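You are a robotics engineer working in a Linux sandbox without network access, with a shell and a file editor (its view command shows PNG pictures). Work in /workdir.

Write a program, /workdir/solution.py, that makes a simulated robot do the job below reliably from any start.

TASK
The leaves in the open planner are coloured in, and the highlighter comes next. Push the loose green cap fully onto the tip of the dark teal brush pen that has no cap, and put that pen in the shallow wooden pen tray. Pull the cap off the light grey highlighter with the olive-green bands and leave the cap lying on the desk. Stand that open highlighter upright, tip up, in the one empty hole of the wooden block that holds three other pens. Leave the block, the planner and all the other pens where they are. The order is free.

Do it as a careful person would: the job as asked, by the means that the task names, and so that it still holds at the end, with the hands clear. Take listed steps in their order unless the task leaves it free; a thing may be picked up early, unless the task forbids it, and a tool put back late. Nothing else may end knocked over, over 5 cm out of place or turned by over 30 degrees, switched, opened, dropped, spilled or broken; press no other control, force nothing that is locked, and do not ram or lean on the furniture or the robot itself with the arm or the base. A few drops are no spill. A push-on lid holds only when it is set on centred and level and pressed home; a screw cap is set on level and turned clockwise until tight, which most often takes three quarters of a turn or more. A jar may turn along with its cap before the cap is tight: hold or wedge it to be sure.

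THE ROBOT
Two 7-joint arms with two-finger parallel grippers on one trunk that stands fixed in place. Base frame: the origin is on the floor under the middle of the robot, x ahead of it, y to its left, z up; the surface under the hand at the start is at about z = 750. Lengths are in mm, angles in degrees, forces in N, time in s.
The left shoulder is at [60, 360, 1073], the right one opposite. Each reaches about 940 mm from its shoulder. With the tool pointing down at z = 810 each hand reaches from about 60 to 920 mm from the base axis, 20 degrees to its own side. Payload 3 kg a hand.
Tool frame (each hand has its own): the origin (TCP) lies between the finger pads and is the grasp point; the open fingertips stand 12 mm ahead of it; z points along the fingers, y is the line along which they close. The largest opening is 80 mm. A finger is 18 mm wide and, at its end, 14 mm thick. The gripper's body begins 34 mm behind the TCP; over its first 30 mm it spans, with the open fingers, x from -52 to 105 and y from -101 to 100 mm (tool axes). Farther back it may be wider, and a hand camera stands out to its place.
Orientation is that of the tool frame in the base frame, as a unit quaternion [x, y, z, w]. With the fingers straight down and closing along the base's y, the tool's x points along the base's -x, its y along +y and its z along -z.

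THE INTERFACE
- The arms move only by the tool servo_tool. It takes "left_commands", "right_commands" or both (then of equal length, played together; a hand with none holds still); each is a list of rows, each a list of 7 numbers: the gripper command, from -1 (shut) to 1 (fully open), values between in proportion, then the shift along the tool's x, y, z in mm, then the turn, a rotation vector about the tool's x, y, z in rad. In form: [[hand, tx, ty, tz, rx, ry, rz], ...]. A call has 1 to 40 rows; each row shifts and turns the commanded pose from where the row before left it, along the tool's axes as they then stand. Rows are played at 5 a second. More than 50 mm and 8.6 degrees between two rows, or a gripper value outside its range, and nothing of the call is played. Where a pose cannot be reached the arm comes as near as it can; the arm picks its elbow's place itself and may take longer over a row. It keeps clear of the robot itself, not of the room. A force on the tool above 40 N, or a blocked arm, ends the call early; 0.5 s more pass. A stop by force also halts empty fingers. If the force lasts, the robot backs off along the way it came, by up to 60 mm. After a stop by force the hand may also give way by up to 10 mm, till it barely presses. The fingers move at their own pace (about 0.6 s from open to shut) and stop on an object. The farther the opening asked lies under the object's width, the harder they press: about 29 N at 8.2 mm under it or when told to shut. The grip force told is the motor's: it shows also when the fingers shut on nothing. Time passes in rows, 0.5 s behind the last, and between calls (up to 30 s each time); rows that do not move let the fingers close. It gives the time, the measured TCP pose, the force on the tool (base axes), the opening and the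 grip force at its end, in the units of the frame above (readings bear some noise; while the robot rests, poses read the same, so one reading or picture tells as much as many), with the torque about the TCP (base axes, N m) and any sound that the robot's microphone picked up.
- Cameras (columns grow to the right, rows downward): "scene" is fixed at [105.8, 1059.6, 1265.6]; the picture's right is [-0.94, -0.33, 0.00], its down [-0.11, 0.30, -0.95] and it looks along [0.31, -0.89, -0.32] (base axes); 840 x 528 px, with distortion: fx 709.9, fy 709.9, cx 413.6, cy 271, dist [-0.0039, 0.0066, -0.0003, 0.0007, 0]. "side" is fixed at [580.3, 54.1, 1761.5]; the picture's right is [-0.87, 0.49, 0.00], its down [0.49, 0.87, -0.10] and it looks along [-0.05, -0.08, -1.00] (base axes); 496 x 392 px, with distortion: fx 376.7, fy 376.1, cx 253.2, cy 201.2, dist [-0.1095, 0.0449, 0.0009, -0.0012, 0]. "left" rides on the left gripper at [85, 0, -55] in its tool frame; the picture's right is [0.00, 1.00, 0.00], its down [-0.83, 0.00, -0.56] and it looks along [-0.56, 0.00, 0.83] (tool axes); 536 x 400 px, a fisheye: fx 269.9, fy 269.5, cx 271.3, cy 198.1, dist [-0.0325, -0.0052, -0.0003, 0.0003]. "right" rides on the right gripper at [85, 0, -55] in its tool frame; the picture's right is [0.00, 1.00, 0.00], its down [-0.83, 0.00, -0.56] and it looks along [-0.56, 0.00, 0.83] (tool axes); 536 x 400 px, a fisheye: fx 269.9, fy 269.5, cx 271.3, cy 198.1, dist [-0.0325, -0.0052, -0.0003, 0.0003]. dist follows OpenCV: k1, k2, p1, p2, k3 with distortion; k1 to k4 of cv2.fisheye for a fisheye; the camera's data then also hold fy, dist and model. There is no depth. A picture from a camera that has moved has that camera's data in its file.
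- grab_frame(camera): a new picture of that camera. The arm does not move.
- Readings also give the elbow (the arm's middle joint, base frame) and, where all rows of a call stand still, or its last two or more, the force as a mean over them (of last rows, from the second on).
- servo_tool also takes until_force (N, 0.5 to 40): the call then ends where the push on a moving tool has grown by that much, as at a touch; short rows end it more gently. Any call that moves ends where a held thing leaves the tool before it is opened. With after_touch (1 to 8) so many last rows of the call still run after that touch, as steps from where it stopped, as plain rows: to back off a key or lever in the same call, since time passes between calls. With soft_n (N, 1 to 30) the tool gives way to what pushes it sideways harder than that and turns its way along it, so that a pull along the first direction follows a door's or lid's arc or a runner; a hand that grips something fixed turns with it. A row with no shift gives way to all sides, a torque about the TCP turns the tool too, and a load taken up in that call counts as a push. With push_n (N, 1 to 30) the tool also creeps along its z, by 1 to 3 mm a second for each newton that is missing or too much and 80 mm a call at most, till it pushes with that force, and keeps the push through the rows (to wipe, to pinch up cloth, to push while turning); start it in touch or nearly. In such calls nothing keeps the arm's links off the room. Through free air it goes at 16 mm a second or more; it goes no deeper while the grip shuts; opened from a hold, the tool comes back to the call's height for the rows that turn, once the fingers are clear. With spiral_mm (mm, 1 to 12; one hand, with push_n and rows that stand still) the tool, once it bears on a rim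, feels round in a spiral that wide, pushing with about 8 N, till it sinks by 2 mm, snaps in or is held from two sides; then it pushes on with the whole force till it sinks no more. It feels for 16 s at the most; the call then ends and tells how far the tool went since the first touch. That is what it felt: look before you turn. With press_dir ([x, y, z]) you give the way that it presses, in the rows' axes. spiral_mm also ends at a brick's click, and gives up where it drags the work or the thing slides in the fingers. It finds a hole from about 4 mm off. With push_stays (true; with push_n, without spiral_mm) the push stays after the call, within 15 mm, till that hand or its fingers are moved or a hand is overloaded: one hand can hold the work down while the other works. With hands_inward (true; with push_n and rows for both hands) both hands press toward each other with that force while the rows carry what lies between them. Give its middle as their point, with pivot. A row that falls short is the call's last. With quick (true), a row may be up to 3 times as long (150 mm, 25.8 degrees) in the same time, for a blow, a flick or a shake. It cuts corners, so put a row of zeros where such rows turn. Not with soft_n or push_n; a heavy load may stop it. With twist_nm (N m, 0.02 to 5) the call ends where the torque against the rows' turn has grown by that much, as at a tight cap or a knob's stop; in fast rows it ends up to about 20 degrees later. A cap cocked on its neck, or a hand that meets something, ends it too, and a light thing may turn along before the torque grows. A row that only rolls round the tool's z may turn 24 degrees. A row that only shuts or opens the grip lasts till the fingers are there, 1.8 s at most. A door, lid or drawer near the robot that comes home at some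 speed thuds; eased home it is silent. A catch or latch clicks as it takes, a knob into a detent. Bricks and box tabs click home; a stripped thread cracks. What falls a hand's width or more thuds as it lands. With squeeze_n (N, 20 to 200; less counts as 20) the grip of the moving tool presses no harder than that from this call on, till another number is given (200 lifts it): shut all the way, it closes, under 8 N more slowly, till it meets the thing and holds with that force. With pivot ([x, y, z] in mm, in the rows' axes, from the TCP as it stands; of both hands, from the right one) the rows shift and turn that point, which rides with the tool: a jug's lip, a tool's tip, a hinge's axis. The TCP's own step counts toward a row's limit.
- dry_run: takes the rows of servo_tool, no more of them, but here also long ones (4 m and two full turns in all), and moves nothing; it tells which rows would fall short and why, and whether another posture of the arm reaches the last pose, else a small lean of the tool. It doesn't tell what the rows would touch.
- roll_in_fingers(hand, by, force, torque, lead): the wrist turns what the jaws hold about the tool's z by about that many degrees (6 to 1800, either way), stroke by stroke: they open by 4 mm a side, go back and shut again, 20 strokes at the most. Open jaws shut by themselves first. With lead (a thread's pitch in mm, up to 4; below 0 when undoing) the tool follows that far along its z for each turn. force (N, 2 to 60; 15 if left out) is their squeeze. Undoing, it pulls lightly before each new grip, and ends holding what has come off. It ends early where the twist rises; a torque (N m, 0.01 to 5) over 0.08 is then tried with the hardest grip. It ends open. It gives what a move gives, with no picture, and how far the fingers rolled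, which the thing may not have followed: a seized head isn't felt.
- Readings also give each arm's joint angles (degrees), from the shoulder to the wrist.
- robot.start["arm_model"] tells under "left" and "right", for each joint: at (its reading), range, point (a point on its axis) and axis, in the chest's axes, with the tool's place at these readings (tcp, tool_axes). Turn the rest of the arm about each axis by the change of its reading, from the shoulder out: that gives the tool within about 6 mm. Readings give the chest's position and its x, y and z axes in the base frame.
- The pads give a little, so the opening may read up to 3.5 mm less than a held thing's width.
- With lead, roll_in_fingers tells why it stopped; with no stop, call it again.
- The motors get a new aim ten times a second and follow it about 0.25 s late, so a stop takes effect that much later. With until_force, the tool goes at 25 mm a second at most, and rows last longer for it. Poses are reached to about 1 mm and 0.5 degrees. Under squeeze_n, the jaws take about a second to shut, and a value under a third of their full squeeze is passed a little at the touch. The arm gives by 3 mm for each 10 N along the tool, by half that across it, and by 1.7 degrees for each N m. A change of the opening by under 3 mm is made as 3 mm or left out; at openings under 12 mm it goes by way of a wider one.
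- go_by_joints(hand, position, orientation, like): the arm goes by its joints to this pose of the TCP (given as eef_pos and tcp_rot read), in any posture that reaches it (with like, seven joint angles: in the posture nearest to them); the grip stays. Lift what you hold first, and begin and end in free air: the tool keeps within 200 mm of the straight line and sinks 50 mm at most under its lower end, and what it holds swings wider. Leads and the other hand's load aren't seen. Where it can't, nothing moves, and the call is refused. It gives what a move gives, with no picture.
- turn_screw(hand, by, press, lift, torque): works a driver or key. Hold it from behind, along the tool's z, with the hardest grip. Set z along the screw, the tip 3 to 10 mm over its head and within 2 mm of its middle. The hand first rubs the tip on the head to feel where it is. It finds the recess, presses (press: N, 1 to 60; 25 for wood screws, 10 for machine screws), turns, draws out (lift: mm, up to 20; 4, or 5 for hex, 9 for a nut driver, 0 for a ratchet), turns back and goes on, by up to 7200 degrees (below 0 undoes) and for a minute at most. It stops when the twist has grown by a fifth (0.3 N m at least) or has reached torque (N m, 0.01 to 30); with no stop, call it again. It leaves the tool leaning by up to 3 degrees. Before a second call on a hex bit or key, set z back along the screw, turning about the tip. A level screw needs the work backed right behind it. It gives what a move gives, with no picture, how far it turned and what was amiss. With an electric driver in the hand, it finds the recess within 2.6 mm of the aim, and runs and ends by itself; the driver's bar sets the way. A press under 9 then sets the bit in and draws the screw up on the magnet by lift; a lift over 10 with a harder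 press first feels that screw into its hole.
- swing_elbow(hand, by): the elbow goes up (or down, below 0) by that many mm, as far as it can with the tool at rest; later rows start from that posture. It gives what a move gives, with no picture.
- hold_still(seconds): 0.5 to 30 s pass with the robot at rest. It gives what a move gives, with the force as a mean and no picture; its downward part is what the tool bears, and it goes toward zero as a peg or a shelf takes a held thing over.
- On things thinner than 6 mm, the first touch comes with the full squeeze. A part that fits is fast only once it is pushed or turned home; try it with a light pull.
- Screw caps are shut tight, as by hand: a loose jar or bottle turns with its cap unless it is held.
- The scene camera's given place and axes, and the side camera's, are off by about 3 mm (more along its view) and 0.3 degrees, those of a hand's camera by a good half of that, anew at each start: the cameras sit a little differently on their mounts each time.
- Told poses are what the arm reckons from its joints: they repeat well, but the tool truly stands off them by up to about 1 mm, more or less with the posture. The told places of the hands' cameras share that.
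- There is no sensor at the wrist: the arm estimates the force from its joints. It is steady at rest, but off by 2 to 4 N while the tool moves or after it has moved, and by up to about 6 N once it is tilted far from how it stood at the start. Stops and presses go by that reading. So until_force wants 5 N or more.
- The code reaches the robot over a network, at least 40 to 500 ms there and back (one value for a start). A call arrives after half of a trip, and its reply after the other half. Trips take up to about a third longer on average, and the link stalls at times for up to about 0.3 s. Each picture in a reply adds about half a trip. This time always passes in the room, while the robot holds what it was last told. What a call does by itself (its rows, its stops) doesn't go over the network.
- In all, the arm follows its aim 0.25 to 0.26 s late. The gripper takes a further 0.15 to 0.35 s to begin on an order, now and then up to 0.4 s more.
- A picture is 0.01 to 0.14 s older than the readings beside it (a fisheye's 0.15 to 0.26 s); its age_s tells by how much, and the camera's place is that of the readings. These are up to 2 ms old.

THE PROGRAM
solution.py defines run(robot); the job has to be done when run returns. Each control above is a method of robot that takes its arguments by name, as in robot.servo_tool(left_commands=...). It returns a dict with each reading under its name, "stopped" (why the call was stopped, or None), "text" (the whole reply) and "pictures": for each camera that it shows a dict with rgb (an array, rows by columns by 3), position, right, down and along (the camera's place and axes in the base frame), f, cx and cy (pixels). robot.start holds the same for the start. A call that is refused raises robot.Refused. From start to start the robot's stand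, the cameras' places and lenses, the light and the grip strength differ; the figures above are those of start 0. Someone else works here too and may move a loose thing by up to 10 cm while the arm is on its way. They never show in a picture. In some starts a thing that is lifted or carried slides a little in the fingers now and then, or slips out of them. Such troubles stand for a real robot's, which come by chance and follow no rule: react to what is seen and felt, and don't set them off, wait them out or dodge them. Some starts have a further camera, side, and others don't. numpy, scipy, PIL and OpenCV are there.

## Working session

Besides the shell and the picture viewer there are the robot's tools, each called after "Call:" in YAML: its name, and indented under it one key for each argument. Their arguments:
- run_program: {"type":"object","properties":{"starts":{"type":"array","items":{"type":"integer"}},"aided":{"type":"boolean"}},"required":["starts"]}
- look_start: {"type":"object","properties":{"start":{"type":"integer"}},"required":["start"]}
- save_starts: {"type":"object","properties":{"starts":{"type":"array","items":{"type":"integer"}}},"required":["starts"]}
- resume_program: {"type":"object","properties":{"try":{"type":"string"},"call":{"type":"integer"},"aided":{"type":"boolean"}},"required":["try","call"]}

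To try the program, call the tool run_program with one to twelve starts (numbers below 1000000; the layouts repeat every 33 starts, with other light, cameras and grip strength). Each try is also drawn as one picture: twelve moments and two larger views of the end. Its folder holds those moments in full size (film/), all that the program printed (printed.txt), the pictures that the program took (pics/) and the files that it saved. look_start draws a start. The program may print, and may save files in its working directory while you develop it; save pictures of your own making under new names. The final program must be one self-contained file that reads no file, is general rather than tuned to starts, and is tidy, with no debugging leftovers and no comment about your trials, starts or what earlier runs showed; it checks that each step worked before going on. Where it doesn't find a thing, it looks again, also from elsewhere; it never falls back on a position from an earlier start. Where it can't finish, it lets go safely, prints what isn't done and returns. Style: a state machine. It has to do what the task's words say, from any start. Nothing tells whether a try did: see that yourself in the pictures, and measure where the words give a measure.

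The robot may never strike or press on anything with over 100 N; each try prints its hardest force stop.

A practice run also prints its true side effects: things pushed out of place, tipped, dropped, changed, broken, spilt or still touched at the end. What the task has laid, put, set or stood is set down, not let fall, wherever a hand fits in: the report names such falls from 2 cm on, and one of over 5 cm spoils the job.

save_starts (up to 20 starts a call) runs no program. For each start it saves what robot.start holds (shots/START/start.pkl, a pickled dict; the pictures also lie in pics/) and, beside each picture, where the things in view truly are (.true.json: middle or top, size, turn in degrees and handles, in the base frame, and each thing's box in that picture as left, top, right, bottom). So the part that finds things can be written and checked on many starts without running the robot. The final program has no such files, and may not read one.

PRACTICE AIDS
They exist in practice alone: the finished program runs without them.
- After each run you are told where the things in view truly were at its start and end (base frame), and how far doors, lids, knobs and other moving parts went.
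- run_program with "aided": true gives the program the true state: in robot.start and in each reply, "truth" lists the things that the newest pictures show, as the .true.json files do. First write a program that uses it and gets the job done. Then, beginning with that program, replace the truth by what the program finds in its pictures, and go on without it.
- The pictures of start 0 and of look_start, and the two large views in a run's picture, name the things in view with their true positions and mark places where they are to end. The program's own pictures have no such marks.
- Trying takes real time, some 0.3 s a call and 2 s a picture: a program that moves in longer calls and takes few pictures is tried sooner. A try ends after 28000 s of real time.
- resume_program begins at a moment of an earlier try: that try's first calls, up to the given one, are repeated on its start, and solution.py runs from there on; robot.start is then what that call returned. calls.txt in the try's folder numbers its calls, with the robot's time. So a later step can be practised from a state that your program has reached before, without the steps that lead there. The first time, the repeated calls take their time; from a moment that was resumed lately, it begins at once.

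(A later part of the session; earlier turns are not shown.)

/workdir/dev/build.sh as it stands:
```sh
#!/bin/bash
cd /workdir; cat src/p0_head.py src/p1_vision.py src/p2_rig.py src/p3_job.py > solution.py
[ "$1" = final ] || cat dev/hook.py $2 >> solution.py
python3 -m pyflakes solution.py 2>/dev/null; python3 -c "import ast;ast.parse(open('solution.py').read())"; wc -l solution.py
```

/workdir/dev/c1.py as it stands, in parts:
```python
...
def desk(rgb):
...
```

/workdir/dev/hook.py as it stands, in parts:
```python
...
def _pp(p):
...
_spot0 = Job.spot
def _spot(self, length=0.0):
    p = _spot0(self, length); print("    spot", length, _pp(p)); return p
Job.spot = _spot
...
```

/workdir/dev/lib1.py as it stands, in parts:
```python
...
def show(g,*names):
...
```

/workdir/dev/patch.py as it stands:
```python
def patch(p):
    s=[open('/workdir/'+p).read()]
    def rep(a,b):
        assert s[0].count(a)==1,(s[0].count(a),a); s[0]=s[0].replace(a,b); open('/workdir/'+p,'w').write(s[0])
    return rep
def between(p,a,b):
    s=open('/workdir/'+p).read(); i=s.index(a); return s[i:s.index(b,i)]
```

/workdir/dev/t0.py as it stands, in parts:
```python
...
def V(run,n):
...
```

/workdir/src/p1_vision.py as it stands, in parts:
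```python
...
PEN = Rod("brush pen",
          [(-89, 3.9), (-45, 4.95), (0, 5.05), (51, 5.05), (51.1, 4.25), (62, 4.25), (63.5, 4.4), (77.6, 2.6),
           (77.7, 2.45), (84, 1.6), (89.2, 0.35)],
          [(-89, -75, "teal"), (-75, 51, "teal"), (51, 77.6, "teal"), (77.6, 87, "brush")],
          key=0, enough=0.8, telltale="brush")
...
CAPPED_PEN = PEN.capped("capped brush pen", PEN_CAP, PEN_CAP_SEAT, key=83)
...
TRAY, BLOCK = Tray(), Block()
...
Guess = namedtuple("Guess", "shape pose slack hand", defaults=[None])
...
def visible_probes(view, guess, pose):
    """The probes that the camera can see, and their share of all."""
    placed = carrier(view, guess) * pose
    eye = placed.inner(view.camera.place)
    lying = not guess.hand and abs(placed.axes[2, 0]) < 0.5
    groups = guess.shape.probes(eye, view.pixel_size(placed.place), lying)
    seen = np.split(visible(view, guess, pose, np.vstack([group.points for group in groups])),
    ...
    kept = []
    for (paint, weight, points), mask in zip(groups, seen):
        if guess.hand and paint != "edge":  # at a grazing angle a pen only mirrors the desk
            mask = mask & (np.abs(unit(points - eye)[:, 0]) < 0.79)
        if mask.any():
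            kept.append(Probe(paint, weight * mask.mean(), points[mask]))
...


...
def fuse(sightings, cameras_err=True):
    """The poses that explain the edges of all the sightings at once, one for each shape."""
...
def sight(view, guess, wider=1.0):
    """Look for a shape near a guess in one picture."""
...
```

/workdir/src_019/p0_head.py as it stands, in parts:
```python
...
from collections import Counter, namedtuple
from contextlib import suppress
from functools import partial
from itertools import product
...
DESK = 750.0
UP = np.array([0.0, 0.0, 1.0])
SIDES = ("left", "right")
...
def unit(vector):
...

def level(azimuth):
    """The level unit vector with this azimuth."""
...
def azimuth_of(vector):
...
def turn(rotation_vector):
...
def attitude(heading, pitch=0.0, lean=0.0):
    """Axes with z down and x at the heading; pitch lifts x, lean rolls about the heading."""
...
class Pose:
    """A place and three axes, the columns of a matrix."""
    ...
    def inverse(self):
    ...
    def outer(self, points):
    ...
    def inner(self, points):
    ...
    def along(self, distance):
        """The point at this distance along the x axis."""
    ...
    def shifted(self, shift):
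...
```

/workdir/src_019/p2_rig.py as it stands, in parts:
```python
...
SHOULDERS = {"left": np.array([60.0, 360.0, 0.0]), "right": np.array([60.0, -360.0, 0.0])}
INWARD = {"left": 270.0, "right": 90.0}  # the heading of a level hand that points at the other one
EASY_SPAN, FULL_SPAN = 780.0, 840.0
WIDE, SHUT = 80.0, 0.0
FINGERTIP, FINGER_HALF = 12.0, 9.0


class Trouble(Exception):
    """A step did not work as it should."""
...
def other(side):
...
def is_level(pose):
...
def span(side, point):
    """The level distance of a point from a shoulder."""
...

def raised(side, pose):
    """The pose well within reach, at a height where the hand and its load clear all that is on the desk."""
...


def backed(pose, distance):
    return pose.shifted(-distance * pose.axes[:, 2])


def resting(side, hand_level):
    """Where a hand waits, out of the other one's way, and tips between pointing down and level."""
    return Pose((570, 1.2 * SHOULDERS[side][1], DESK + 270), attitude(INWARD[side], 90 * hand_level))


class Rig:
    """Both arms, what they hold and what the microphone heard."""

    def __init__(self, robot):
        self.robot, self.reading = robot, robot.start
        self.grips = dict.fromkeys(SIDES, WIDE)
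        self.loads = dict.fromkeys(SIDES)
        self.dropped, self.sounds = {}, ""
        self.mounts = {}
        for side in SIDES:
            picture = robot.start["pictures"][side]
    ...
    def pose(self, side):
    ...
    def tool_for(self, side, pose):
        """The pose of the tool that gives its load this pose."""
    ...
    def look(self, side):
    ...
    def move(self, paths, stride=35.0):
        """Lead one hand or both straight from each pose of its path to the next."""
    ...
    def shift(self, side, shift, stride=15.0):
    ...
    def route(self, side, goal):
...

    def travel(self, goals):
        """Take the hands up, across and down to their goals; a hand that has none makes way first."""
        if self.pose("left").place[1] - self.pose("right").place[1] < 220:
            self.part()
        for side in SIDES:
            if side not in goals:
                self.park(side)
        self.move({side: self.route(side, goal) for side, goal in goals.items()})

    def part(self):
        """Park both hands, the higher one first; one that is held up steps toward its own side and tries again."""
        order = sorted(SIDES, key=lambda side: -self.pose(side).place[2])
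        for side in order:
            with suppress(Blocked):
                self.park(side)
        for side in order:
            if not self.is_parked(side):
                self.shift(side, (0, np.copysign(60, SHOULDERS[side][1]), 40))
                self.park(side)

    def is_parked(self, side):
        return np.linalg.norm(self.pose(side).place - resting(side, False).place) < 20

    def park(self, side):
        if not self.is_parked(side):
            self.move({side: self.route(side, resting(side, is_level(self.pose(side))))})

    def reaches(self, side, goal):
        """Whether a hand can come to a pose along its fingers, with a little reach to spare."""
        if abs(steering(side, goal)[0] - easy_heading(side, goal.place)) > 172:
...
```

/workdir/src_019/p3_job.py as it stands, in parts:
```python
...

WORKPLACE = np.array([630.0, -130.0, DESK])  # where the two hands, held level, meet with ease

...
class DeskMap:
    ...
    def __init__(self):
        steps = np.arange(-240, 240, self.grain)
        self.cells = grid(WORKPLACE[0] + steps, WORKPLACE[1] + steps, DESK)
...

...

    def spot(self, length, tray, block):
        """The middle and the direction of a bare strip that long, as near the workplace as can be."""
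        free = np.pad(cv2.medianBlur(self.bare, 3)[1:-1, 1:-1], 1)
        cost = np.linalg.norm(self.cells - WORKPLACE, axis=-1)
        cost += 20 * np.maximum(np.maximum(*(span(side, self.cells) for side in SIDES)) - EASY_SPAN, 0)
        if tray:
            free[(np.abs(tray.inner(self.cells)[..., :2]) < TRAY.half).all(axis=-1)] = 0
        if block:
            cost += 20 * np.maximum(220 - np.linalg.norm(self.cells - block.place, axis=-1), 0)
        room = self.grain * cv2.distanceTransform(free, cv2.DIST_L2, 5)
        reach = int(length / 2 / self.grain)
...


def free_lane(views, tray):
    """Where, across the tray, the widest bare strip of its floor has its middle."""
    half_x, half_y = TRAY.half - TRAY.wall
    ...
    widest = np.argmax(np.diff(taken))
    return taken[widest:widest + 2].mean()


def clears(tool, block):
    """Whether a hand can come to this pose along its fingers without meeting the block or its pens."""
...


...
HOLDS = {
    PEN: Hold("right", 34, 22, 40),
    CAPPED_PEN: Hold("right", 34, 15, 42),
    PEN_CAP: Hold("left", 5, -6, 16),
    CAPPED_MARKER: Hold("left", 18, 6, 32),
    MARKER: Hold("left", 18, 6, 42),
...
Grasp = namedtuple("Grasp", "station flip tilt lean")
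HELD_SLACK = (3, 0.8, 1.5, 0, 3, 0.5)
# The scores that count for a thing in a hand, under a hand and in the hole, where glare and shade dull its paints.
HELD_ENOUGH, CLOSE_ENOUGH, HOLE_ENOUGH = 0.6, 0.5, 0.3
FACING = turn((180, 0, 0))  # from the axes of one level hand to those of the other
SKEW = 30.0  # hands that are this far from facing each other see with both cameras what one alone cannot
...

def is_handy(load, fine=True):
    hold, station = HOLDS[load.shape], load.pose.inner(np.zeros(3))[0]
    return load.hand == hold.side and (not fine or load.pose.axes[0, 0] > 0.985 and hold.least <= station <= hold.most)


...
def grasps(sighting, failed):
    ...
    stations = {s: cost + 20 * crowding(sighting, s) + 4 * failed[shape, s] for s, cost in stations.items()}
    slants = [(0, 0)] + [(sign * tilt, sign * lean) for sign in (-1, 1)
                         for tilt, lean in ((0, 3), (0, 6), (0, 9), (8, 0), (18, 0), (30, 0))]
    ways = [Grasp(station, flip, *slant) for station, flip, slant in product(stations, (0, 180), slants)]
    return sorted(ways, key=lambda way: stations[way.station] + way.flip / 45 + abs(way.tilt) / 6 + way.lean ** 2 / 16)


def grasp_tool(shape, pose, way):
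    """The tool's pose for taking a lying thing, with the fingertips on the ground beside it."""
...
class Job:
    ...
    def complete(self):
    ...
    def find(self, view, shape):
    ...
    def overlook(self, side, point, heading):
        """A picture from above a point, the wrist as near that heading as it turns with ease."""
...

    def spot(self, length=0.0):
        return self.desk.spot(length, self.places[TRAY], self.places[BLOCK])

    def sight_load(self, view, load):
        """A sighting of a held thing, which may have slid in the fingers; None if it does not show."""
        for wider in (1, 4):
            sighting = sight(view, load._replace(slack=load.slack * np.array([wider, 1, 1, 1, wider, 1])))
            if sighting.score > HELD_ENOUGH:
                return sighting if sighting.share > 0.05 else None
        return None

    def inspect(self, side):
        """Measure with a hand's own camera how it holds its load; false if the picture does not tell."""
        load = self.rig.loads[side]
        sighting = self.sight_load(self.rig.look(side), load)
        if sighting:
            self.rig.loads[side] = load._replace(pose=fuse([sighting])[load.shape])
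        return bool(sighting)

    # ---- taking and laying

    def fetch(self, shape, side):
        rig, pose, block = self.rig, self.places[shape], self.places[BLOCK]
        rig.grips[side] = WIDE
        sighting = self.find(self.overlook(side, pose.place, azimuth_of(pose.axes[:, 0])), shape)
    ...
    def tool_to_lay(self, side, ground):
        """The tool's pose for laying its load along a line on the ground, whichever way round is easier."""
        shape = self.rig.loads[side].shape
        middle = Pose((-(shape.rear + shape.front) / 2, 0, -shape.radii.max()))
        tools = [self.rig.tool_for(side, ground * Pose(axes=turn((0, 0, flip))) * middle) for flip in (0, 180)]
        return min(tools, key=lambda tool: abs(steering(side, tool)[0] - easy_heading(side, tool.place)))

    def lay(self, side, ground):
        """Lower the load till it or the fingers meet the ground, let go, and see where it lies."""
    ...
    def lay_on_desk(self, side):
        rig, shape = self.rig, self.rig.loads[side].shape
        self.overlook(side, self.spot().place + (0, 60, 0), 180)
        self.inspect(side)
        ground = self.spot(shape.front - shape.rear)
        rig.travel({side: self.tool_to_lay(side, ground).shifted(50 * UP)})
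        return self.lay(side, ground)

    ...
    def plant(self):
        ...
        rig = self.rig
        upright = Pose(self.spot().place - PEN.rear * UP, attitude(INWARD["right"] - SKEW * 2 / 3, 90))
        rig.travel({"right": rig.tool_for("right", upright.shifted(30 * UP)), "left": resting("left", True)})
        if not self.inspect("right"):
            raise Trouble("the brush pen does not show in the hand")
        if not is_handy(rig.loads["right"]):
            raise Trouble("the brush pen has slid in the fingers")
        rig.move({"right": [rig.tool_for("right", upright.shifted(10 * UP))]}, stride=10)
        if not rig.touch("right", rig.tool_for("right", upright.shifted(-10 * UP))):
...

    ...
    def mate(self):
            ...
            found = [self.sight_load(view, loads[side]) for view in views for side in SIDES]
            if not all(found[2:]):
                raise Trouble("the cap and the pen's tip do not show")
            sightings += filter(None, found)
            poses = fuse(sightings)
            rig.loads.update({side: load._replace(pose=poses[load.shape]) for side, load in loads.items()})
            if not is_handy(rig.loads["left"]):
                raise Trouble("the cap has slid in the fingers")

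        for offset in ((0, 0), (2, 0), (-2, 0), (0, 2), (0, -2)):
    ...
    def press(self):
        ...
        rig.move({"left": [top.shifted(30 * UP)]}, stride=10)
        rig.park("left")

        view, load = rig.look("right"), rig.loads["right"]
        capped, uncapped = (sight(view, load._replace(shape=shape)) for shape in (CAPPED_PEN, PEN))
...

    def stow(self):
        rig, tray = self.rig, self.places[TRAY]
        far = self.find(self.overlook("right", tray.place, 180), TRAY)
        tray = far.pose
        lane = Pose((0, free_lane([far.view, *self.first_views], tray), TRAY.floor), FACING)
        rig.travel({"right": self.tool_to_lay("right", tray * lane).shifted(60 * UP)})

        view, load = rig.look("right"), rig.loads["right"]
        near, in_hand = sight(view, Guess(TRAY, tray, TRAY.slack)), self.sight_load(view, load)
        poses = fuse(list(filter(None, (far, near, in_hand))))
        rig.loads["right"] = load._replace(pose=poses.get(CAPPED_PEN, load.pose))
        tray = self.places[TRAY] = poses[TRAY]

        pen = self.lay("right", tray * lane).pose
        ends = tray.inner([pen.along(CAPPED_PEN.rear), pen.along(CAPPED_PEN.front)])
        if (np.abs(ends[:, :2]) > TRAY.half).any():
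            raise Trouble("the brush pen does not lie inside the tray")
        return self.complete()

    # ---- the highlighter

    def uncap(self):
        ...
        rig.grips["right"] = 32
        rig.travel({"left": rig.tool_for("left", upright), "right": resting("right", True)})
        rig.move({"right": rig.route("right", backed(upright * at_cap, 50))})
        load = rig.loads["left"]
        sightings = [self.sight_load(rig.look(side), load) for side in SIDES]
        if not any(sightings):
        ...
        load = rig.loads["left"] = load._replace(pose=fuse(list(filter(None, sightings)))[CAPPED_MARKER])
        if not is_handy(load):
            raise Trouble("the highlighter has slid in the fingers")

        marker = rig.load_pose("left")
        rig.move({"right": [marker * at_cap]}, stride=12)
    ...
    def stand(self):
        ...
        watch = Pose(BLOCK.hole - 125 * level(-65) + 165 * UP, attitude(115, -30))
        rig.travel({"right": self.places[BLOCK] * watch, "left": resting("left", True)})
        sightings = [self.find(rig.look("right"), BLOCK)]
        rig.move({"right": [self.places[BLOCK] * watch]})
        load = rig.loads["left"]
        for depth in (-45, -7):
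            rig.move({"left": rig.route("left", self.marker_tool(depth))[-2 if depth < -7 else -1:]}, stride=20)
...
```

View /workdir/view/a.png

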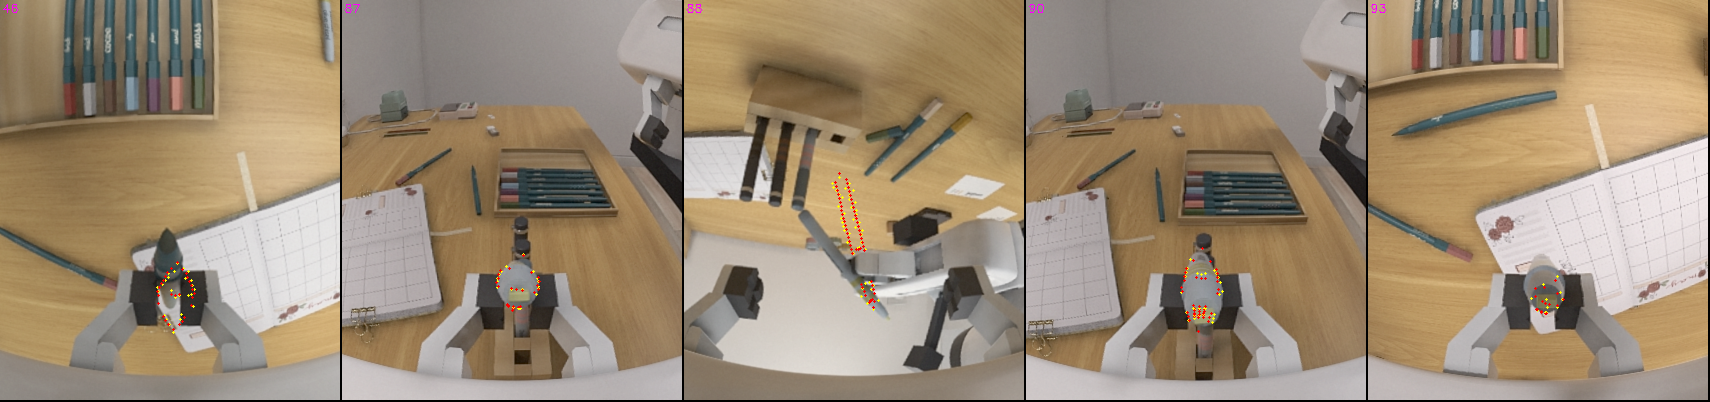

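```bash
cd /workdir && python3 - <<'E'
exec(open('/workdir/dev/patch.py').read())
rep=patch('src/p1_vision.py')
rep('''        if guess.hand and paint != "edge":  # at a grazing angle a pen only mirrors the desk
            mask = mask & (np.abs(unit(points - eye)[:, 0]) < 0.79)
''','''        if guess.hand:  # at a grazing angle a pen only mirrors the desk, and end on it has no sides
            mask = mask & (np.abs(unit(points - eye)[:, 0]) < (0.93 if paint == "edge" else 0.79))
''')

rep=patch('src/p2_rig.py')
rep('''EASY_SPAN, FULL_SPAN = 780.0, 840.0
''','''OUTWARD = {"left": 1.0, "right": -1.0}  # the sign of y on a hand's own side
RESTS = {"left": (690.0, 100.0), "right": (650.0, -280.0)}
EASY_SPAN, FULL_SPAN = 770.0, 840.0
''')
rep('''FINGERTIP, FINGER_HALF = 12.0, 9.0
''','''FINGERTIP, FINGER_HALF, WRIST = 12.0, 9.0, 210.0
''')
rep(between('src/p2_rig.py','def raised(','class Rig'),'''def backed(pose, distance):
    return pose.shifted(-distance * pose.axes[:, 2])


def raised(side, pose):
    """The pose well within reach, at a height where the hand and its load clear all that is on the desk."""
    rise = max(DESK + (260 if is_level(pose) else 190) - pose.place[2], 0)
    wrist = backed(pose, WRIST).place
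    beyond = max(span(side, wrist) - EASY_SPAN, 0)
    return pose.shifted(rise * UP - beyond * level(azimuth_of(wrist - SHOULDERS[side])))


def resting(side, hand_level):
    """Where a hand waits, and tips between pointing down and level: far from the desk's edges."""
    axes = attitude(INWARD[side], 90) if hand_level else attitude(INWARD[side] - 45 * OUTWARD[side])
    return raised(side, Pose((*RESTS[side], DESK), axes))


''')
rep(between('src/p2_rig.py','    def travel(','    def reaches('),'''    def travel(self, goals):
        """Take the hands up, across and down to their goals; a hand that has none makes way first."""
        if self.pose("left").place[1] - self.pose("right").place[1] < 220:
            self.part()
        routes = {side: self.route(side, goal) for side, goal in goals.items()}
        for side in SIDES:
            if side not in goals:
                self.make_way(side, routes[other(side)])
        self.move(routes)

    def make_way(self, side, poses, gap=330.0):
        """Take a hand up and to its rest, or so much farther out that it keeps this gap from the poses."""
        here, outward = self.pose(side), OUTWARD[side]
        out = max(outward * RESTS[side][1], *(outward * pose.place[1] + gap for pose in poses))
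        goal = resting(side, is_level(here) and out < 440)
        goal.place[1] = outward * out
        if outward * here.place[1] < out - 25 or here.place[2] < goal.place[2] - 25:
            self.move({side: self.route(side, goal)})

    def part(self):
        """Take the hands apart, the higher one first; one that is held up steps out and tries again."""
        for side in sorted(SIDES, key=lambda side: -self.pose(side).place[2]):
            try:
                self.make_way(side, [self.pose(other(side))], gap=150)
            except Blocked:
                self.shift(side, (0, 60 * OUTWARD[side], 40))
                self.make_way(side, [self.pose(other(side))], gap=150)

''')
patch('src/p0_head.py')('from contextlib import suppress\n','')

rep=patch('src/p3_job.py')
rep('WORKPLACE = np.array([630.0, -130.0, DESK])','WORKPLACE = np.array([640.0, -250.0, DESK])')
rep('steps = np.arange(-240, 240, self.grain)','steps = np.arange(-300, 300, self.grain)')
rep('''    def spot(self, length, tray, block):
        """The middle and the direction of a bare strip that long, as near the workplace as can be."""
''','''    def spot(self, length, cost, tray):
        """The middle and the direction of a bare strip that long, off the tray and where the cost is least."""
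''')
rep('''        cost = np.linalg.norm(self.cells - WORKPLACE, axis=-1)
        cost += 20 * np.maximum(np.maximum(*(span(side, self.cells) for side in SIDES)) - EASY_SPAN, 0)
''','')
rep('''        if block:
            cost += 20 * np.maximum(220 - np.linalg.norm(self.cells - block.place, axis=-1), 0)
''','')
rep('''    """Where, across the tray, the widest bare strip of its floor has its middle."""''','''    """A line in the tray along the widest bare strip of its floor, as far askew as that allows: it is longer so."""''')
rep('''    return taken[widest:widest + 2].mean()
''','''    low, high = taken[widest:widest + 2]
    return Pose((0, (low + high) / 2, TRAY.floor), attitude(np.clip((high - low - 48) / 3.3, 0, 16)))


def lies_in_tray(sighting, tray):
    """Whether both ends of a pen show between the tray's walls."""
    shape, eye = sighting.guess.shape, sighting.view.camera.place
    tray = sight(sighting.view, Guess(TRAY, tray, TRAY.slack)).pose
    rays = np.array([sighting.pose.along(station) for station in (shape.rear, shape.front)]) - eye
    ends = eye + rays * (tray.place[2] + TRAY.floor + shape.radii.max() - eye[2]) / rays[:, 2:]
    return (np.abs(tray.inner(ends)[:, :2]) < TRAY.half - TRAY.wall).all()
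''')
rep('''def is_handy(load, fine=True):
    hold, station = HOLDS[load.shape], load.pose.inner(np.zeros(3))[0]
    return load.hand == hold.side and (not fine or load.pose.axes[0, 0] > 0.985 and hold.least <= station <= hold.most)
''','''def slope_of(load):
    """The angle by which the load's end on the camera's side points away from the palm."""
    x, _, z = load.pose.axes[:, 0]
    return np.degrees(np.arctan(z / x))


def pivoted(load, slope):
    """The load turned between the pads to this slope."""
    pads = Pose((0, 0, 7))
    return load._replace(pose=pads * Pose(axes=turn((0, slope_of(load) - slope, 0))) * pads.inverse() * load.pose)


def is_handy(load, fine=True):
    hold, station = HOLDS[load.shape], load.pose.inner(np.zeros(3))[0]
    square = load.pose.axes[0, 0] > 0 and -10 < slope_of(load) < 8
    return load.hand == hold.side and (not fine or square and hold.least <= station <= hold.most)
''')
rep('''HELD_SLACK = (3, 0.8, 1.5, 0, 3, 0.5)
''','''HELD_SLACK = (3, 0.8, 1.5, 0, 3, 0.5)
END_ON = -33.0  # the slope at which a load points at the hand's camera
CAMERA_DIP = 15.0  # how far a hand may tilt toward its camera with the fingertips on the desk
''')
rep('''    slants = [(0, 0)] + [(sign * tilt, sign * lean) for sign in (-1, 1)
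                         for tilt, lean in ((0, 3), (0, 6), (0, 9), (8, 0), (18, 0), (30, 0))]
''','''    slants = [(tilt, 0) for tilt in (-CAMERA_DIP, -8, 0, 8, 18, 30)] + [(0, lean) for lean in (-9, -6, -3, 3, 6, 9)]
''')
rep('''    def spot(self, length=0.0):
        return self.desk.spot(length, self.places[TRAY], self.places[BLOCK])
''','''    def spot(self, length=0.0, sides=()):
        """Bare desk near the workplace: for these hands to reach down to or, with none named, for both held level."""
        cells, block = self.desk.cells, self.places[BLOCK]
        excess = [span(side, cells) - EASY_SPAN for side in sides]
        if block:  # the wrist of a level hand stands far out behind it
            excess.append((220 if sides else 420) - np.linalg.norm(cells - block.place, axis=-1))
        cost = np.linalg.norm(cells - WORKPLACE, axis=-1) + 20 * np.maximum(excess, 0).sum(axis=0)
        return self.desk.spot(length, cost, self.places[TRAY])
''')
rep(between('src/p3_job.py','    def sight_load(','    # ---- taking and laying'),'''    def sight_load(self, view, load):
        """A sighting of a held thing, which may have slid in the fingers; None if it does not show."""
        loose = load._replace(slack=load.slack * np.array([4, 1, 1, 1, 2, 1]))
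        for guesses in ([load], [pivoted(loose, slope) for slope in (-15, 0, 15)]):
            found = [sight(view, guess) for guess in guesses]
            found = [s for s in found if s.score > HELD_ENOUGH and s.share > 0.1]
            if found:
                return max(found, key=lambda s: s.score)
        return None

    def inspect(self, side):
        """Measure with a hand's own camera how it holds its load; one that does not show has sagged end on to it."""
        load = self.rig.loads[side]
        sighting = self.sight_load(self.rig.look(side), load)
        self.rig.loads[side] = load._replace(pose=fuse([sighting])[load.shape]) if sighting else pivoted(load, END_ON)

    def check_hold(self, side):
        if not is_handy(self.rig.loads[side]):
            raise Trouble(f"the {self.rig.loads[side].shape.name} has slid in the fingers")

''')
rep('''        shape = self.rig.loads[side].shape
        middle = Pose((-(shape.rear + shape.front) / 2, 0, -shape.radii.max()))
''','''        load = self.rig.loads[side]
        self.rig.loads[side] = pivoted(load, max(slope_of(load), -CAMERA_DIP))  # the ground straightens the rest
        middle = Pose((-(load.shape.rear + load.shape.front) / 2, 0, -load.shape.radii.max()))
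''')
rep('''        self.overlook(side, self.spot().place + (0, 60, 0), 180)
        self.inspect(side)
        ground = self.spot(shape.front - shape.rear)
        rig.travel({side: self.tool_to_lay(side, ground).shifted(50 * UP)})
''','''        sides = {side, HOLDS[shape].side}
        self.overlook(side, self.spot(sides=sides).place + (0, 60 * OUTWARD[side], 0), 180)
        self.inspect(side)
        ground = self.spot(shape.front - shape.rear, sides)
        rig.travel({side: self.tool_to_lay(side, ground).shifted(80 * UP)})
''')
rep('''attitude(INWARD["right"] - SKEW * 2 / 3, 90))''','''attitude(INWARD["right"] - SKEW, 90))''')
rep('''        if not self.inspect("right"):
            raise Trouble("the brush pen does not show in the hand")
        if not is_handy(rig.loads["right"]):
            raise Trouble("the brush pen has slid in the fingers")
''','''        self.inspect("right")
        self.check_hold("right")
''')
rep('''            if not all(found[2:]):
                raise Trouble("the cap and the pen's tip do not show")
''','''            if not all(found[2:]):
                self.inspect("left")
                raise Trouble("the cap and the pen's tip do not show")
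''')
rep('''            if not is_handy(rig.loads["left"]):
                raise Trouble("the cap has slid in the fingers")
''','''            self.check_hold("left")
''')
rep('''        rig.park("left")

''','''        rig.make_way("left", [top])

''')
rep(between('src/p3_job.py','    def stow(','    # ---- the highlighter'),'''    def stow(self):
        rig, tray = self.rig, self.places[TRAY]
        far = self.find(self.overlook("right", tray.place, 180), TRAY)
        tray = far.pose
        lane = free_lane([far.view, *self.first_views], tray)
        rig.travel({"right": self.tool_to_lay("right", tray * lane).shifted(80 * UP)})

        view, load = rig.look("right"), rig.loads["right"]
        near, in_hand = sight(view, Guess(TRAY, tray, TRAY.slack)), self.sight_load(view, load)
        if not in_hand or slope_of(load._replace(pose=in_hand.pose)) < -CAMERA_DIP:
            return partial(self.put_down, "right")
        poses = fuse([far, near, in_hand])
        tray = self.places[TRAY] = poses[TRAY]
        rig.loads["right"] = load._replace(pose=poses[CAPPED_PEN])
        if not lies_in_tray(self.lay("right", tray * lane), tray):
            raise Trouble("the brush pen does not lie inside the tray")
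        return self.complete()

''')
rep('''        rig.travel({"left": rig.tool_for("left", upright), "right": resting("right", True)})
        rig.move({"right": rig.route("right", backed(upright * at_cap, 50))})
        load = rig.loads["left"]
''','''        rig.travel({"left": resting("left", True), "right": backed(upright * at_cap, 140)})
        self.inspect("left")
        self.check_hold("left")
        rig.move({"left": rig.route("left", rig.tool_for("left", upright))})
        rig.move({"right": [backed(upright * at_cap, 50)]})
        load = rig.loads["left"]
''')
rep('''        if not is_handy(load):
            raise Trouble("the highlighter has slid in the fingers")

        marker''','''        self.check_hold("left")

        marker''')
rep('''        rig.travel({"right": self.places[BLOCK] * watch, "left": resting("left", True)})
        sightings = [self.find(rig.look("right"), BLOCK)]
        rig.move({"right": [self.places[BLOCK] * watch]})
        load = rig.loads["left"]
''','''        rig.travel({"left": self.places[BLOCK] * Pose((120, -120, 260), attitude(180, 90))})
        rig.move({"right": rig.route("right", self.places[BLOCK] * watch)})
        sightings = [self.find(rig.look("right"), BLOCK)]
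        rig.move({"right": [self.places[BLOCK] * watch]})
        self.inspect("left")
        self.check_hold("left")
        load = rig.loads["left"]
''')
rep('''            if not is_handy(rig.loads["left"]):
                raise Trouble("the highlighter has slid in the fingers")
''','''            self.check_hold("left")
''')
rep=patch('dev/hook.py')
rep('''def _spot(self, length=0.0):
    p = _spot0(self, length); print("    spot", length, _pp(p)); return p''','''def _spot(self, length=0.0, sides=()):
    p = _spot0(self, length, sides); print("    spot", length, _pp(p)); return p''')
E
dev/build.sh dev; python3 - <<'E'
exec(open('/workdir/dev/t0.py').read())
for k in (25,27,28,29,30,31,32,34,35):
    v=V(f'019_start{k}',21); t=v.T['sage brush pen']; tr=v.T['pen tray']
    s=sight(v,Guess(CAPPED_PEN,Pose(t['centre'],attitude(180)),CAPPED_PEN.slack))
    tray=sight(v,Guess(TRAY,Pose((*tr['centre'][:2],DESK)),TRAY.slack)); eye=v.camera.place
    rays = np.array([s.pose.along(st) for st in (CAPPED_PEN.rear, CAPPED_PEN.front)]) - eye
    ends = eye + rays * (tray.pose.place[2] + TRAY.floor + 6.7 - eye[2]) / rays[:, 2:]
    print(k,t['centre'],round(tray.score,2),round(tray.share,2),tray.pose.inner(ends)[:,0],lies_in_tray(s,Pose((*tr['centre'][:2],DESK))),eye)
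# the sign of the tilt that lowers the camera
print(grasp_tool(PEN,Pose((600,0,755),attitude(180)),Grasp(34,0,-15,0)).outer([105,0,-34]))
E
```

```text
1426 solution.py
25 [456.0, -221.0, 761.0] 0.79 1.0 [ 99.55 -92.7 ] False [ 401.57 -221.72 1011.64]
27 [450.0, -220.0, 765.0] 0.82 1.0 [  88.31 -100.57] False [ 401.37 -220.48 1011.25]
28 [449.0, -221.0, 766.0] 0.84 1.0 [  86.5  -101.35] False [ 401.71 -221.75 1011.69]
29 [457.0, -220.0, 761.0] 0.83 1.0 [ 99.31 -91.85] False [ 404.81 -221.8  1011.59]
30 [456.0, -223.0, 761.0] 0.84 1.0 [ 99.2  -92.54] False [ 403.11 -221.79 1011.39]
31 [450.0, -222.0, 765.0] 0.84 1.0 [  87.56 -100.81] False [ 401.67 -222.55 1011.05]
32 [456.0, -221.0, 761.0] 0.84 1.0 [ 99.06 -92.15] False [ 403.11 -222.84 1011.39]
34 [452.0, -271.0, 760.0] 0.83 1.0 [ 91.6 -98.6] True [ 401.53 -269.19 1011.9 ]
35 [454.0, -219.0, 761.0] 0.87 1.0 [ 92.09 -98.15] True [ 403.4  -219.66 1012.67]
[455.78   0.   769.54]
```

```bash
cd /workdir && python3 - <<'E'
exec(open('/workdir/dev/patch.py').read())
rep=patch('src/p3_job.py')
rep(between('src/p3_job.py','    shape, eye = sighting.guess.shape, sighting.view.camera.place','def clears'),'''    view, shape, pen = sighting.view, sighting.guess.shape, sighting.pose
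    tray = sight(view, Guess(TRAY, tray, TRAY.slack)).pose
    ray = pen.place - view.camera.place
    pen = pen.shifted(ray * (tray.place[2] + TRAY.floor + shape.radii.max() - pen.place[2]) / ray[2])
    return (np.abs(tray.inner([pen.along(shape.rear), pen.along(shape.front)])[:, :2]) < TRAY.half - TRAY.wall).all()


''')
E
dev/build.sh dev; python3 - <<'E'
exec(open('/workdir/dev/t0.py').read())
for k in (25,27,28,29,30,31,32,34,35):
    v=V(f'019_start{k}',21); t=v.T['sage brush pen']; tr=v.T['pen tray']
    s=sight(v,Guess(CAPPED_PEN,Pose(t['centre'],attitude(180)),CAPPED_PEN.slack))
    print(k,t['centre'],lies_in_tray(s,Pose((*tr['centre'][:2],DESK))))
E
```

```text
1426 solution.py
25 [456.0, -221.0, 761.0] True
27 [450.0, -220.0, 765.0] False
28 [449.0, -221.0, 766.0] False
29 [457.0, -220.0, 761.0] True
30 [456.0, -223.0, 761.0] True
31 [450.0, -222.0, 765.0] False
32 [456.0, -221.0, 761.0] True
34 [452.0, -271.0, 760.0] True
35 [454.0, -219.0, 761.0] True
```

Call:
run_program:
  starts: [36,37,38,9]
  aided: true

```text
start 36: the program ran to its end; ended at 292 s after 126 calls; force stops 0; side effects: none; picture: runs/020_start36/film.png
truly, at the start (base frame, mm): sage brush pen middle [818.0, -104.0, 767.0], turned 13.0 degrees; pen tray top [500.0, -150.0, 755.0], turned -90.0 degrees; olive highlighter middle [468.0, 100.0, 756.0], turned -90.0 degrees; marker stand's hole top [570.0, 256.0, 754.0], turned 90.0 degrees; blush highlighter cap middle [571.0, 230.0, 872.0], turned 180.0 degrees; sepia fineliner cap middle [571.0, 204.0, 872.0], turned 180.0 degrees; black fineliner cap middle [571.0, 178.0, 872.0], turned 180.0 degrees; blush highlighter middle [570.0, 230.0, 816.0], turned 180.0 degrees; sepia fineliner middle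 [570.0, 204.0, 816.0], turned 180.0 degrees; black fineliner middle [570.0, 178.0, 816.0], turned 180.0 degrees; brick pen cap middle [570.0, -167.0, 761.0], turned -90.0 degrees; marker stand middle [570.0, 217.0, 779.0], turned 90.0 degrees; mist pen cap middle [572.0, -147.0, 761.0], turned -90.0 degrees; brick brush pen middle [494.0, -167.0, 760.0], turned -90.0 degrees; cocoa pen cap middle [571.0, -126.0, 761.0], turned -90.0 degrees; mist brush pen middle [496.0, -147.0, 760.0], turned -90.0 degrees
truly, at the end (base frame, mm): sage brush pen middle [506.0, -220.0, 761.0], turned 105.0 degrees; pen tray top [500.0, -150.0, 755.0], turned -90.0 degrees; olive highlighter middle [571.0, 257.0, 816.0], turned 0.0 degrees; marker stand's hole top [570.0, 256.0, 754.0], turned 90.0 degrees; olive highlighter cap middle [643.0, -248.0, 755.0], turned -150.0 degrees; black fineliner cap middle [571.0, 178.0, 872.0], turned 180.0 degrees; sepia fineliner cap middle [571.0, 204.0, 872.0], turned 180.0 degrees; blush highlighter cap middle [571.0, 230.0, 872.0], turned 180.0 degrees; rose brush pen middle [767.0, -217.0, 755.0], turned 154.0 degrees; brick pen cap middle [570.0, -167.0, 761.0], turned -90.0 degrees; eraser middle [630.0, -420.0, 756.0], turned -70.0 degrees; mist pen cap middle [572.0, -147.0, 761.0], turned -90.0 degrees; black fineliner middle [570.0, 178.0, 816.0], turned 180.0 degrees; cocoa pen cap middle [571.0, -126.0, 761.0], turned -90.0 degrees; sepia fineliner middle [570.0, 204.0, 816.0], turned 180.0 degrees; sky pen cap middle [570.0, -106.0, 761.0], turned -90.0 degrees
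truly, parts that move: binder clip lever turns from 0 (shut) to 67 (open) degrees: 32.9 at the start, 32.3 to 33.3 on the way, 32.3 at the end; planner cover turns from 0 (shut) to 180 (open) degrees: 177.9 at the start, 177.9 to 177.9 on the way, 177.9 at the end; binder clip lever turns from 0 (shut) to 67 (open) degrees: 32.9 at the start, 32 to 33.3 on the way, 32 at the end; binder clip lever turns from 0 (shut) to 68 (open) degrees: 31.4 at the start, 31.4 to 31.4 on the way, 31.4 at the end; binder clip lever turns from 0 (shut) to 68 (open) degrees: 31.4 at the start, 31.4 to 31.4 on the way, 31.4 at the end; label printer's power key slides from 0 (shut) to 2 (open) mm: -0 at the start, -0 to -0 on the way, -0 at the end
8.8 c121 touch left True at [571.4 263.5 839.2] off [0.4 0.1 6. ]
    280.7 c122 jaws left 23 23.0 0.0
    see  v39r open highlighter  0.70/1.0 [570.6 255.7 815.2] az36 el89 err[-0.4 -1.3 -0.8]
282.8 c124 WITHDRAW
                                                                                                                                                                                                                                                                                                                                                                                                                                                                                                                                                                                                                                                                                                                                                                                                                                                                                                                                                                                                                                                                                                                                                                                                                                                                                                                                                                                                                                                                                                     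                                                                                                                                                                                                                                                                                                                                                                                                                                                                                                                                                                                                                                                                                                                                                                                   
END 291.6 c126 {} ['lay_cap', 'mate', 'press', 'stand', 'stow', 'uncap', 'withdraw']

start 37: the program ran to its end; ended at 309 s after 124 calls; force stops 0; side effects: none; picture: runs/020_start37/film.png
truly, at the start (base frame, mm): sage brush pen middle [768.0, -154.0, 767.0], turned 13.0 degrees; pen tray top [450.0, -200.0, 755.0], turned -90.0 degrees; olive highlighter middle [418.0, 50.0, 756.0], turned -90.0 degrees; marker stand's hole top [520.0, 206.0, 754.0], turned 90.0 degrees; blush highlighter cap middle [521.0, 180.0, 872.0], turned -180.0 degrees; sepia fineliner cap middle [521.0, 154.0, 872.0], turned -180.0 degrees; black fineliner cap middle [521.0, 128.0, 872.0], turned -180.0 degrees; blush highlighter middle [520.0, 180.0, 816.0], turned -180.0 degrees; sepia fineliner middle [520.0, 154.0, 816.0], turned -180.0 degrees; black fineliner middle [520.0, 128.0, 816.0], turned -180.0 degrees; brick pen cap middle [520.0, -217.0, 761.0], turned -90.0 degrees; eraser middle [580.0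, -470.0, 756.0], turned -70.0 degrees; rose brush pen middle [717.0, -267.0, 755.0], turned 154.0 degrees; mist pen cap middle [522.0, -197.0, 761.0], turned -90.0 degrees; marker stand middle [520.0, 167.0, 779.0], turned 90.0 degrees; cocoa pen cap middle [521.0, -176.0, 761.0], turned -90.0 degrees
truly, at the end (base frame, mm): sage brush pen middle [454.0, -270.0, 761.0], turned 105.0 degrees; pen tray top [450.0, -200.0, 755.0], turned -90.0 degrees; olive highlighter middle [520.0, 207.0, 816.0], turned -1.0 degrees; marker stand's hole top [520.0, 206.0, 754.0], turned 90.0 degrees; olive highlighter cap middle [641.0, -254.0, 755.0], turned 90.0 degrees; rose brush pen middle [717.0, -267.0, 755.0], turned 154.0 degrees; black fineliner cap middle [521.0, 128.0, 872.0], turned 180.0 degrees; sepia fineliner cap middle [521.0, 154.0, 872.0], turned 180.0 degrees; rose pen cap middle [751.0, -199.0, 756.0], turned 154.0 degrees; brick pen cap middle [520.0, -217.0, 761.0], turned -90.0 degrees; blush highlighter cap middle [521.0, 180.0, 872.0], turned 180.0 degrees; mist pen cap middle [522.0, -196.0, 761.0], turned -90.0 degrees; cocoa pen cap middle [521.0, -176.0, 761.0], turned -90.0 degrees; binder clip lever middle [701.0, 130.0, 765.0], turned to 32.2 degrees (shut 0.0, open 67.0); sky pen cap middle [520.0, -155.0, 761.0], turned -90.0 degrees; left calendar page middle [727.0, 66.0, 762.0], its own corners [[609.0, 96.0, 764.0], [653.0, -34.0, 759.0], [847.0, 35.0, 759.0], [799.0, 164.0, 764.0]], 100% lying open
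truly, parts that move: binder clip lever turns from 0 (shut) to 67 (open) degrees: 32.9 at the start, 32.1 to 33.5 on the way, 32.1 at the end; binder clip lever turns from 0 (shut) to 68 (open) degrees: 31.4 at the start, 31.4 to 31.4 on the way, 31.4 at the end; planner cover turns from 0 (shut) to 180 (open) degrees: 177.9 at the start, 177.9 to 177.9 on the way, 177.9 at the end; binder clip lever turns from 0 (shut) to 67 (open) degrees: 32.8 at the start, 32.2 to 32.8 on the way, 32.2 at the end
5.1 c119 touch left True at [520.5 213.7 836.4] off [0.1 0.3 6.1]
    297.1 c120 jaws left 23 23.0 0.1
    see  v39r open highlighter  0.65/1.0 [519.1 203.1 813.6] az26 el84 err[-0.9 -3.9 -2.4]
299.2 c122 WITHDRAW
                                                                                                                                                                                                                                                                                                                                                                                                                                                                                                                                                                                                                                                                                                                                                                                                                                                                                                                                                                                                                                                                                                                                                                                                                                                                                                                                                                                                                                                                                                                                                                                                                                                                                                                                              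                                                                                                                                                                                                                                                                                                                                                                                                                                                                                                                                          
END 308.4 c124 {} ['lay_cap', 'mate', 'press', 'stand', 'stow', 'uncap', 'withdraw']

start 38: the program ran to its end; ended at 275 s after 125 calls; force stops 0; side effects: none; picture: runs/020_start38/film.png
truly, at the start (base frame, mm): sage brush pen middle [768.0, -104.0, 767.0], turned 13.0 degrees; pen tray top [450.0, -150.0, 755.0], turned -90.0 degrees; olive highlighter middle [418.0, 100.0, 756.0], turned -90.0 degrees; marker stand's hole top [520.0, 256.0, 754.0], turned 90.0 degrees; blush highlighter cap middle [521.0, 230.0, 872.0], turned 180.0 degrees; sepia fineliner cap middle [521.0, 204.0, 872.0], turned 180.0 degrees; black fineliner cap middle [521.0, 178.0, 872.0], turned 180.0 degrees; blush highlighter middle [520.0, 230.0, 816.0], turned 180.0 degrees; sepia fineliner middle [520.0, 204.0, 816.0], turned 180.0 degrees; black fineliner middle [520.0, 178.0, 816.0], turned 180.0 degrees; brick pen cap middle [520.0, -167.0, 761.0], turned -90.0 degrees; marker stand middle [520.0, 217.0, 779.0], turned 90.0 degrees; mist pen cap middle [522.0, -147.0, 761.0], turned -90.0 degrees; binder clip lever middle [701.0, 181.0, 765.0], turned to 32.9 degrees (shut 0.0, open 67.0); sand brush pen middle [561.0, 330.0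, 755.0], turned 90.0 degrees; cocoa pen cap middle [521.0, -126.0, 761.0], turned -90.0 degrees
truly, at the end (base frame, mm): sage brush pen middle [454.0, -220.0, 761.0], turned 105.0 degrees; pen tray top [450.0, -150.0, 755.0], turned -90.0 degrees; olive highlighter middle [521.0, 258.0, 816.0], turned 1.0 degrees; marker stand's hole top [520.0, 257.0, 754.0], turned 90.0 degrees; olive highlighter cap middle [640.0, -252.0, 755.0], turned 90.0 degrees; rose brush pen middle [717.0, -217.0, 755.0], turned 154.0 degrees; black fineliner cap middle [521.0, 179.0, 872.0], turned 180.0 degrees; sepia fineliner cap middle [521.0, 205.0, 872.0], turned 180.0 degrees; eraser middle [580.0, -420.0, 756.0], turned -70.0 degrees; brick pen cap middle [520.0, -167.0, 761.0], turned -90.0 degrees; rose pen cap middle [751.0, -149.0, 756.0], turned 154.0 degrees; left calendar page middle [727.0, 116.0, 762.0], its own corners [[609.0, 146.0, 764.0], [653.0, 16.0, 759.0], [847.0, 84.0, 759.0], [799.0, 214.0, 764.0]], 100% lying open; blush highlighter cap middle [521.0, 231.0, 872.0], turned -180.0 degrees; mist pen cap middle [522.0, -147.0, 761.0], turned -90.0 degrees; planner cover middle [726.0, 118.0, 757.0], turned to 177.9 degrees (shut 0.0, open 180.0); binder clip lever middle [701.0, 180.0, 765.0], turned to 32.5 degrees (shut 0.0, open 67.0)
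truly, parts that move: binder clip lever turns from 0 (shut) to 67 (open) degrees: 32.9 at the start, 32.5 to 33.7 on the way, 32.5 at the end; binder clip lever turns from 0 (shut) to 67 (open) degrees: 32.9 at the start, 32.9 to 33.1 on the way, 32.9 at the end; planner cover turns from 0 (shut) to 180 (open) degrees: 177.9 at the start, 177.9 to 177.9 on the way, 177.9 at the end; binder clip lever turns from 0 (shut) to 68 (open) degrees: 31.4 at the start, 31.4 to 31.4 on the way, 31.4 at the end; label printer's power key slides from 0 (shut) to 2 (open) mm: -0 at the start, -0 to -0 on the way, -0 at the end
2.5 c120 touch left True at [521.1 264.5 836.3] off [0.5 1.  6.4]
    264.2 c121 jaws left 23 23.2 0.1
    see  v39r open highlighter  0.74/1.0 [523.8 256.9 815.8] az34 el89 err[ 2.8 -1.1 -0.2]
266.2 c123 WITHDRAW
                                                                                                                                                                                                                                                                                                                                                                                                                                                                                                                                                                                                                                                                                                                                                                                                                                                                                                                                                                                                                                                                                                                                                                                                                                                                                                                                                                                                                                                                                                                                                                                                                          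                                                                                                                                                                                                                                                                                                                                                                                                                                                                                                                                                                                                                                                              
END 275.1 c125 {} ['lay_cap', 'mate', 'press', 'stand', 'stow', 'uncap', 'withdraw']

start 9: the program ran to its end; ended at 359 s after 157 calls; force stops 0; side effects: none; picture: runs/020_start9/film.png
truly, at the start (base frame, mm): sage brush pen middle [818.0, -104.0, 767.0], turned 13.0 degrees; pen tray top [500.0, -150.0, 755.0], turned -90.0 degrees; olive highlighter middle [468.0, 100.0, 756.0], turned -90.0 degrees; marker stand's hole top [570.0, 256.0, 754.0], turned 90.0 degrees; blush highlighter cap middle [571.0, 230.0, 872.0], turned 180.0 degrees; sepia fineliner cap middle [571.0, 204.0, 872.0], turned 180.0 degrees; black fineliner cap middle [571.0, 178.0, 872.0], turned 180.0 degrees; brick brush pen middle [494.0, -167.0, 760.0], turned -90.0 degrees; mist brush pen middle [496.0, -147.0, 760.0], turned -90.0 degrees; cocoa brush pen middle [495.0, -126.0, 760.0], turned -90.0 degrees; pen tray middle [500.0, -150.0, 758.0], turned -90.0 degrees; brick pen cap middle [570.0, -167.0, 761.0], turned -90.0 degrees; sky brush pen middle [494.0, -106.0, 760.0], turned -90.0 degrees; mist pen cap middle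 [572.0, -147.0, 761.0], turned -90.0 degrees; cocoa pen cap middle [571.0, -126.0, 761.0], turned -90.0 degrees; plum brush pen middle [496.0, -85.0, 760.0], turned -90.0 degrees
truly, at the end (base frame, mm): sage brush pen middle [505.0, -220.0, 761.0], turned 104.0 degrees; pen tray top [500.0, -150.0, 755.0], turned -90.0 degrees; olive highlighter middle [572.0, 257.0, 816.0], turned 0.0 degrees; marker stand's hole top [571.0, 257.0, 754.0], turned 90.0 degrees; olive highlighter cap middle [644.0, -249.0, 755.0], turned -170.0 degrees; black fineliner cap middle [571.0, 179.0, 872.0], turned 180.0 degrees; sepia fineliner cap middle [571.0, 205.0, 872.0], turned 180.0 degrees; blush highlighter cap middle [571.0, 231.0, 872.0], turned 180.0 degrees; rose brush pen middle [767.0, -217.0, 755.0], turned 154.0 degrees; brick pen cap middle [570.0, -167.0, 761.0], turned -90.0 degrees; eraser middle [630.0, -420.0, 756.0], turned -70.0 degrees; mist pen cap middle [572.0, -147.0, 761.0], turned -90.0 degrees; black fineliner middle [570.0, 179.0, 816.0], turned 180.0 degrees; cocoa pen cap middle [571.0, -126.0, 761.0], turned -90.0 degrees; sepia fineliner middle [570.0, 205.0, 816.0], turned 180.0 degrees; sky pen cap middle [570.0, -106.0, 761.0], turned -90.0 degrees
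truly, parts that move: binder clip lever turns from 0 (shut) to 67 (open) degrees: 32.9 at the start, 32 to 33.6 on the way, 32.4 at the end; planner cover turns from 0 (shut) to 180 (open) degrees: 177.9 at the start, 177.9 to 177.9 on the way, 177.9 at the end; binder clip lever turns from 0 (shut) to 67 (open) degrees: 32.9 at the start, 32.4 to 33.1 on the way, 32.4 at the end; binder clip lever turns from 0 (shut) to 68 (open) degrees: 31.4 at the start, 31.4 to 31.4 on the way, 31.4 at the end; binder clip lever turns from 0 (shut) to 68 (open) degrees: 31.4 at the start, 31.4 to 31.4 on the way, 31.4 at the end; label printer's power key slides from 0 (shut) to 2 (open) mm: -0 at the start, -0 to -0 on the way, -0 at the end
 at [571.9 264.  832.3] off [ 0.  -0.5  3.7]
    347.5 c153 jaws left 23 23.1 0.0
    see  v49r open highlighter  0.76/1.0 [574.9 256.2 815.6] az23 el88 err[ 2.9 -0.8 -0.4]
349.6 c155 WITHDRAW
                                                                                                                                                                                                                                                                                                                                                                                                                                                                                                                                                                                                                                                                                                                                                                                                                                                                                                                                                                                                                                                                                                                                                                                                                                                                                                                                                                                                                                                                                                                        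                                                                                                                                                                                                                                                                                                                                                                                                                                                                                                                                                                                                                                                                                                                                                                
END 358.8 c157 {'mate': 1, 'stand': 1} ['lay_cap', 'mate', 'press', 'stand', 'stow', 'uncap', 'withdraw']
```

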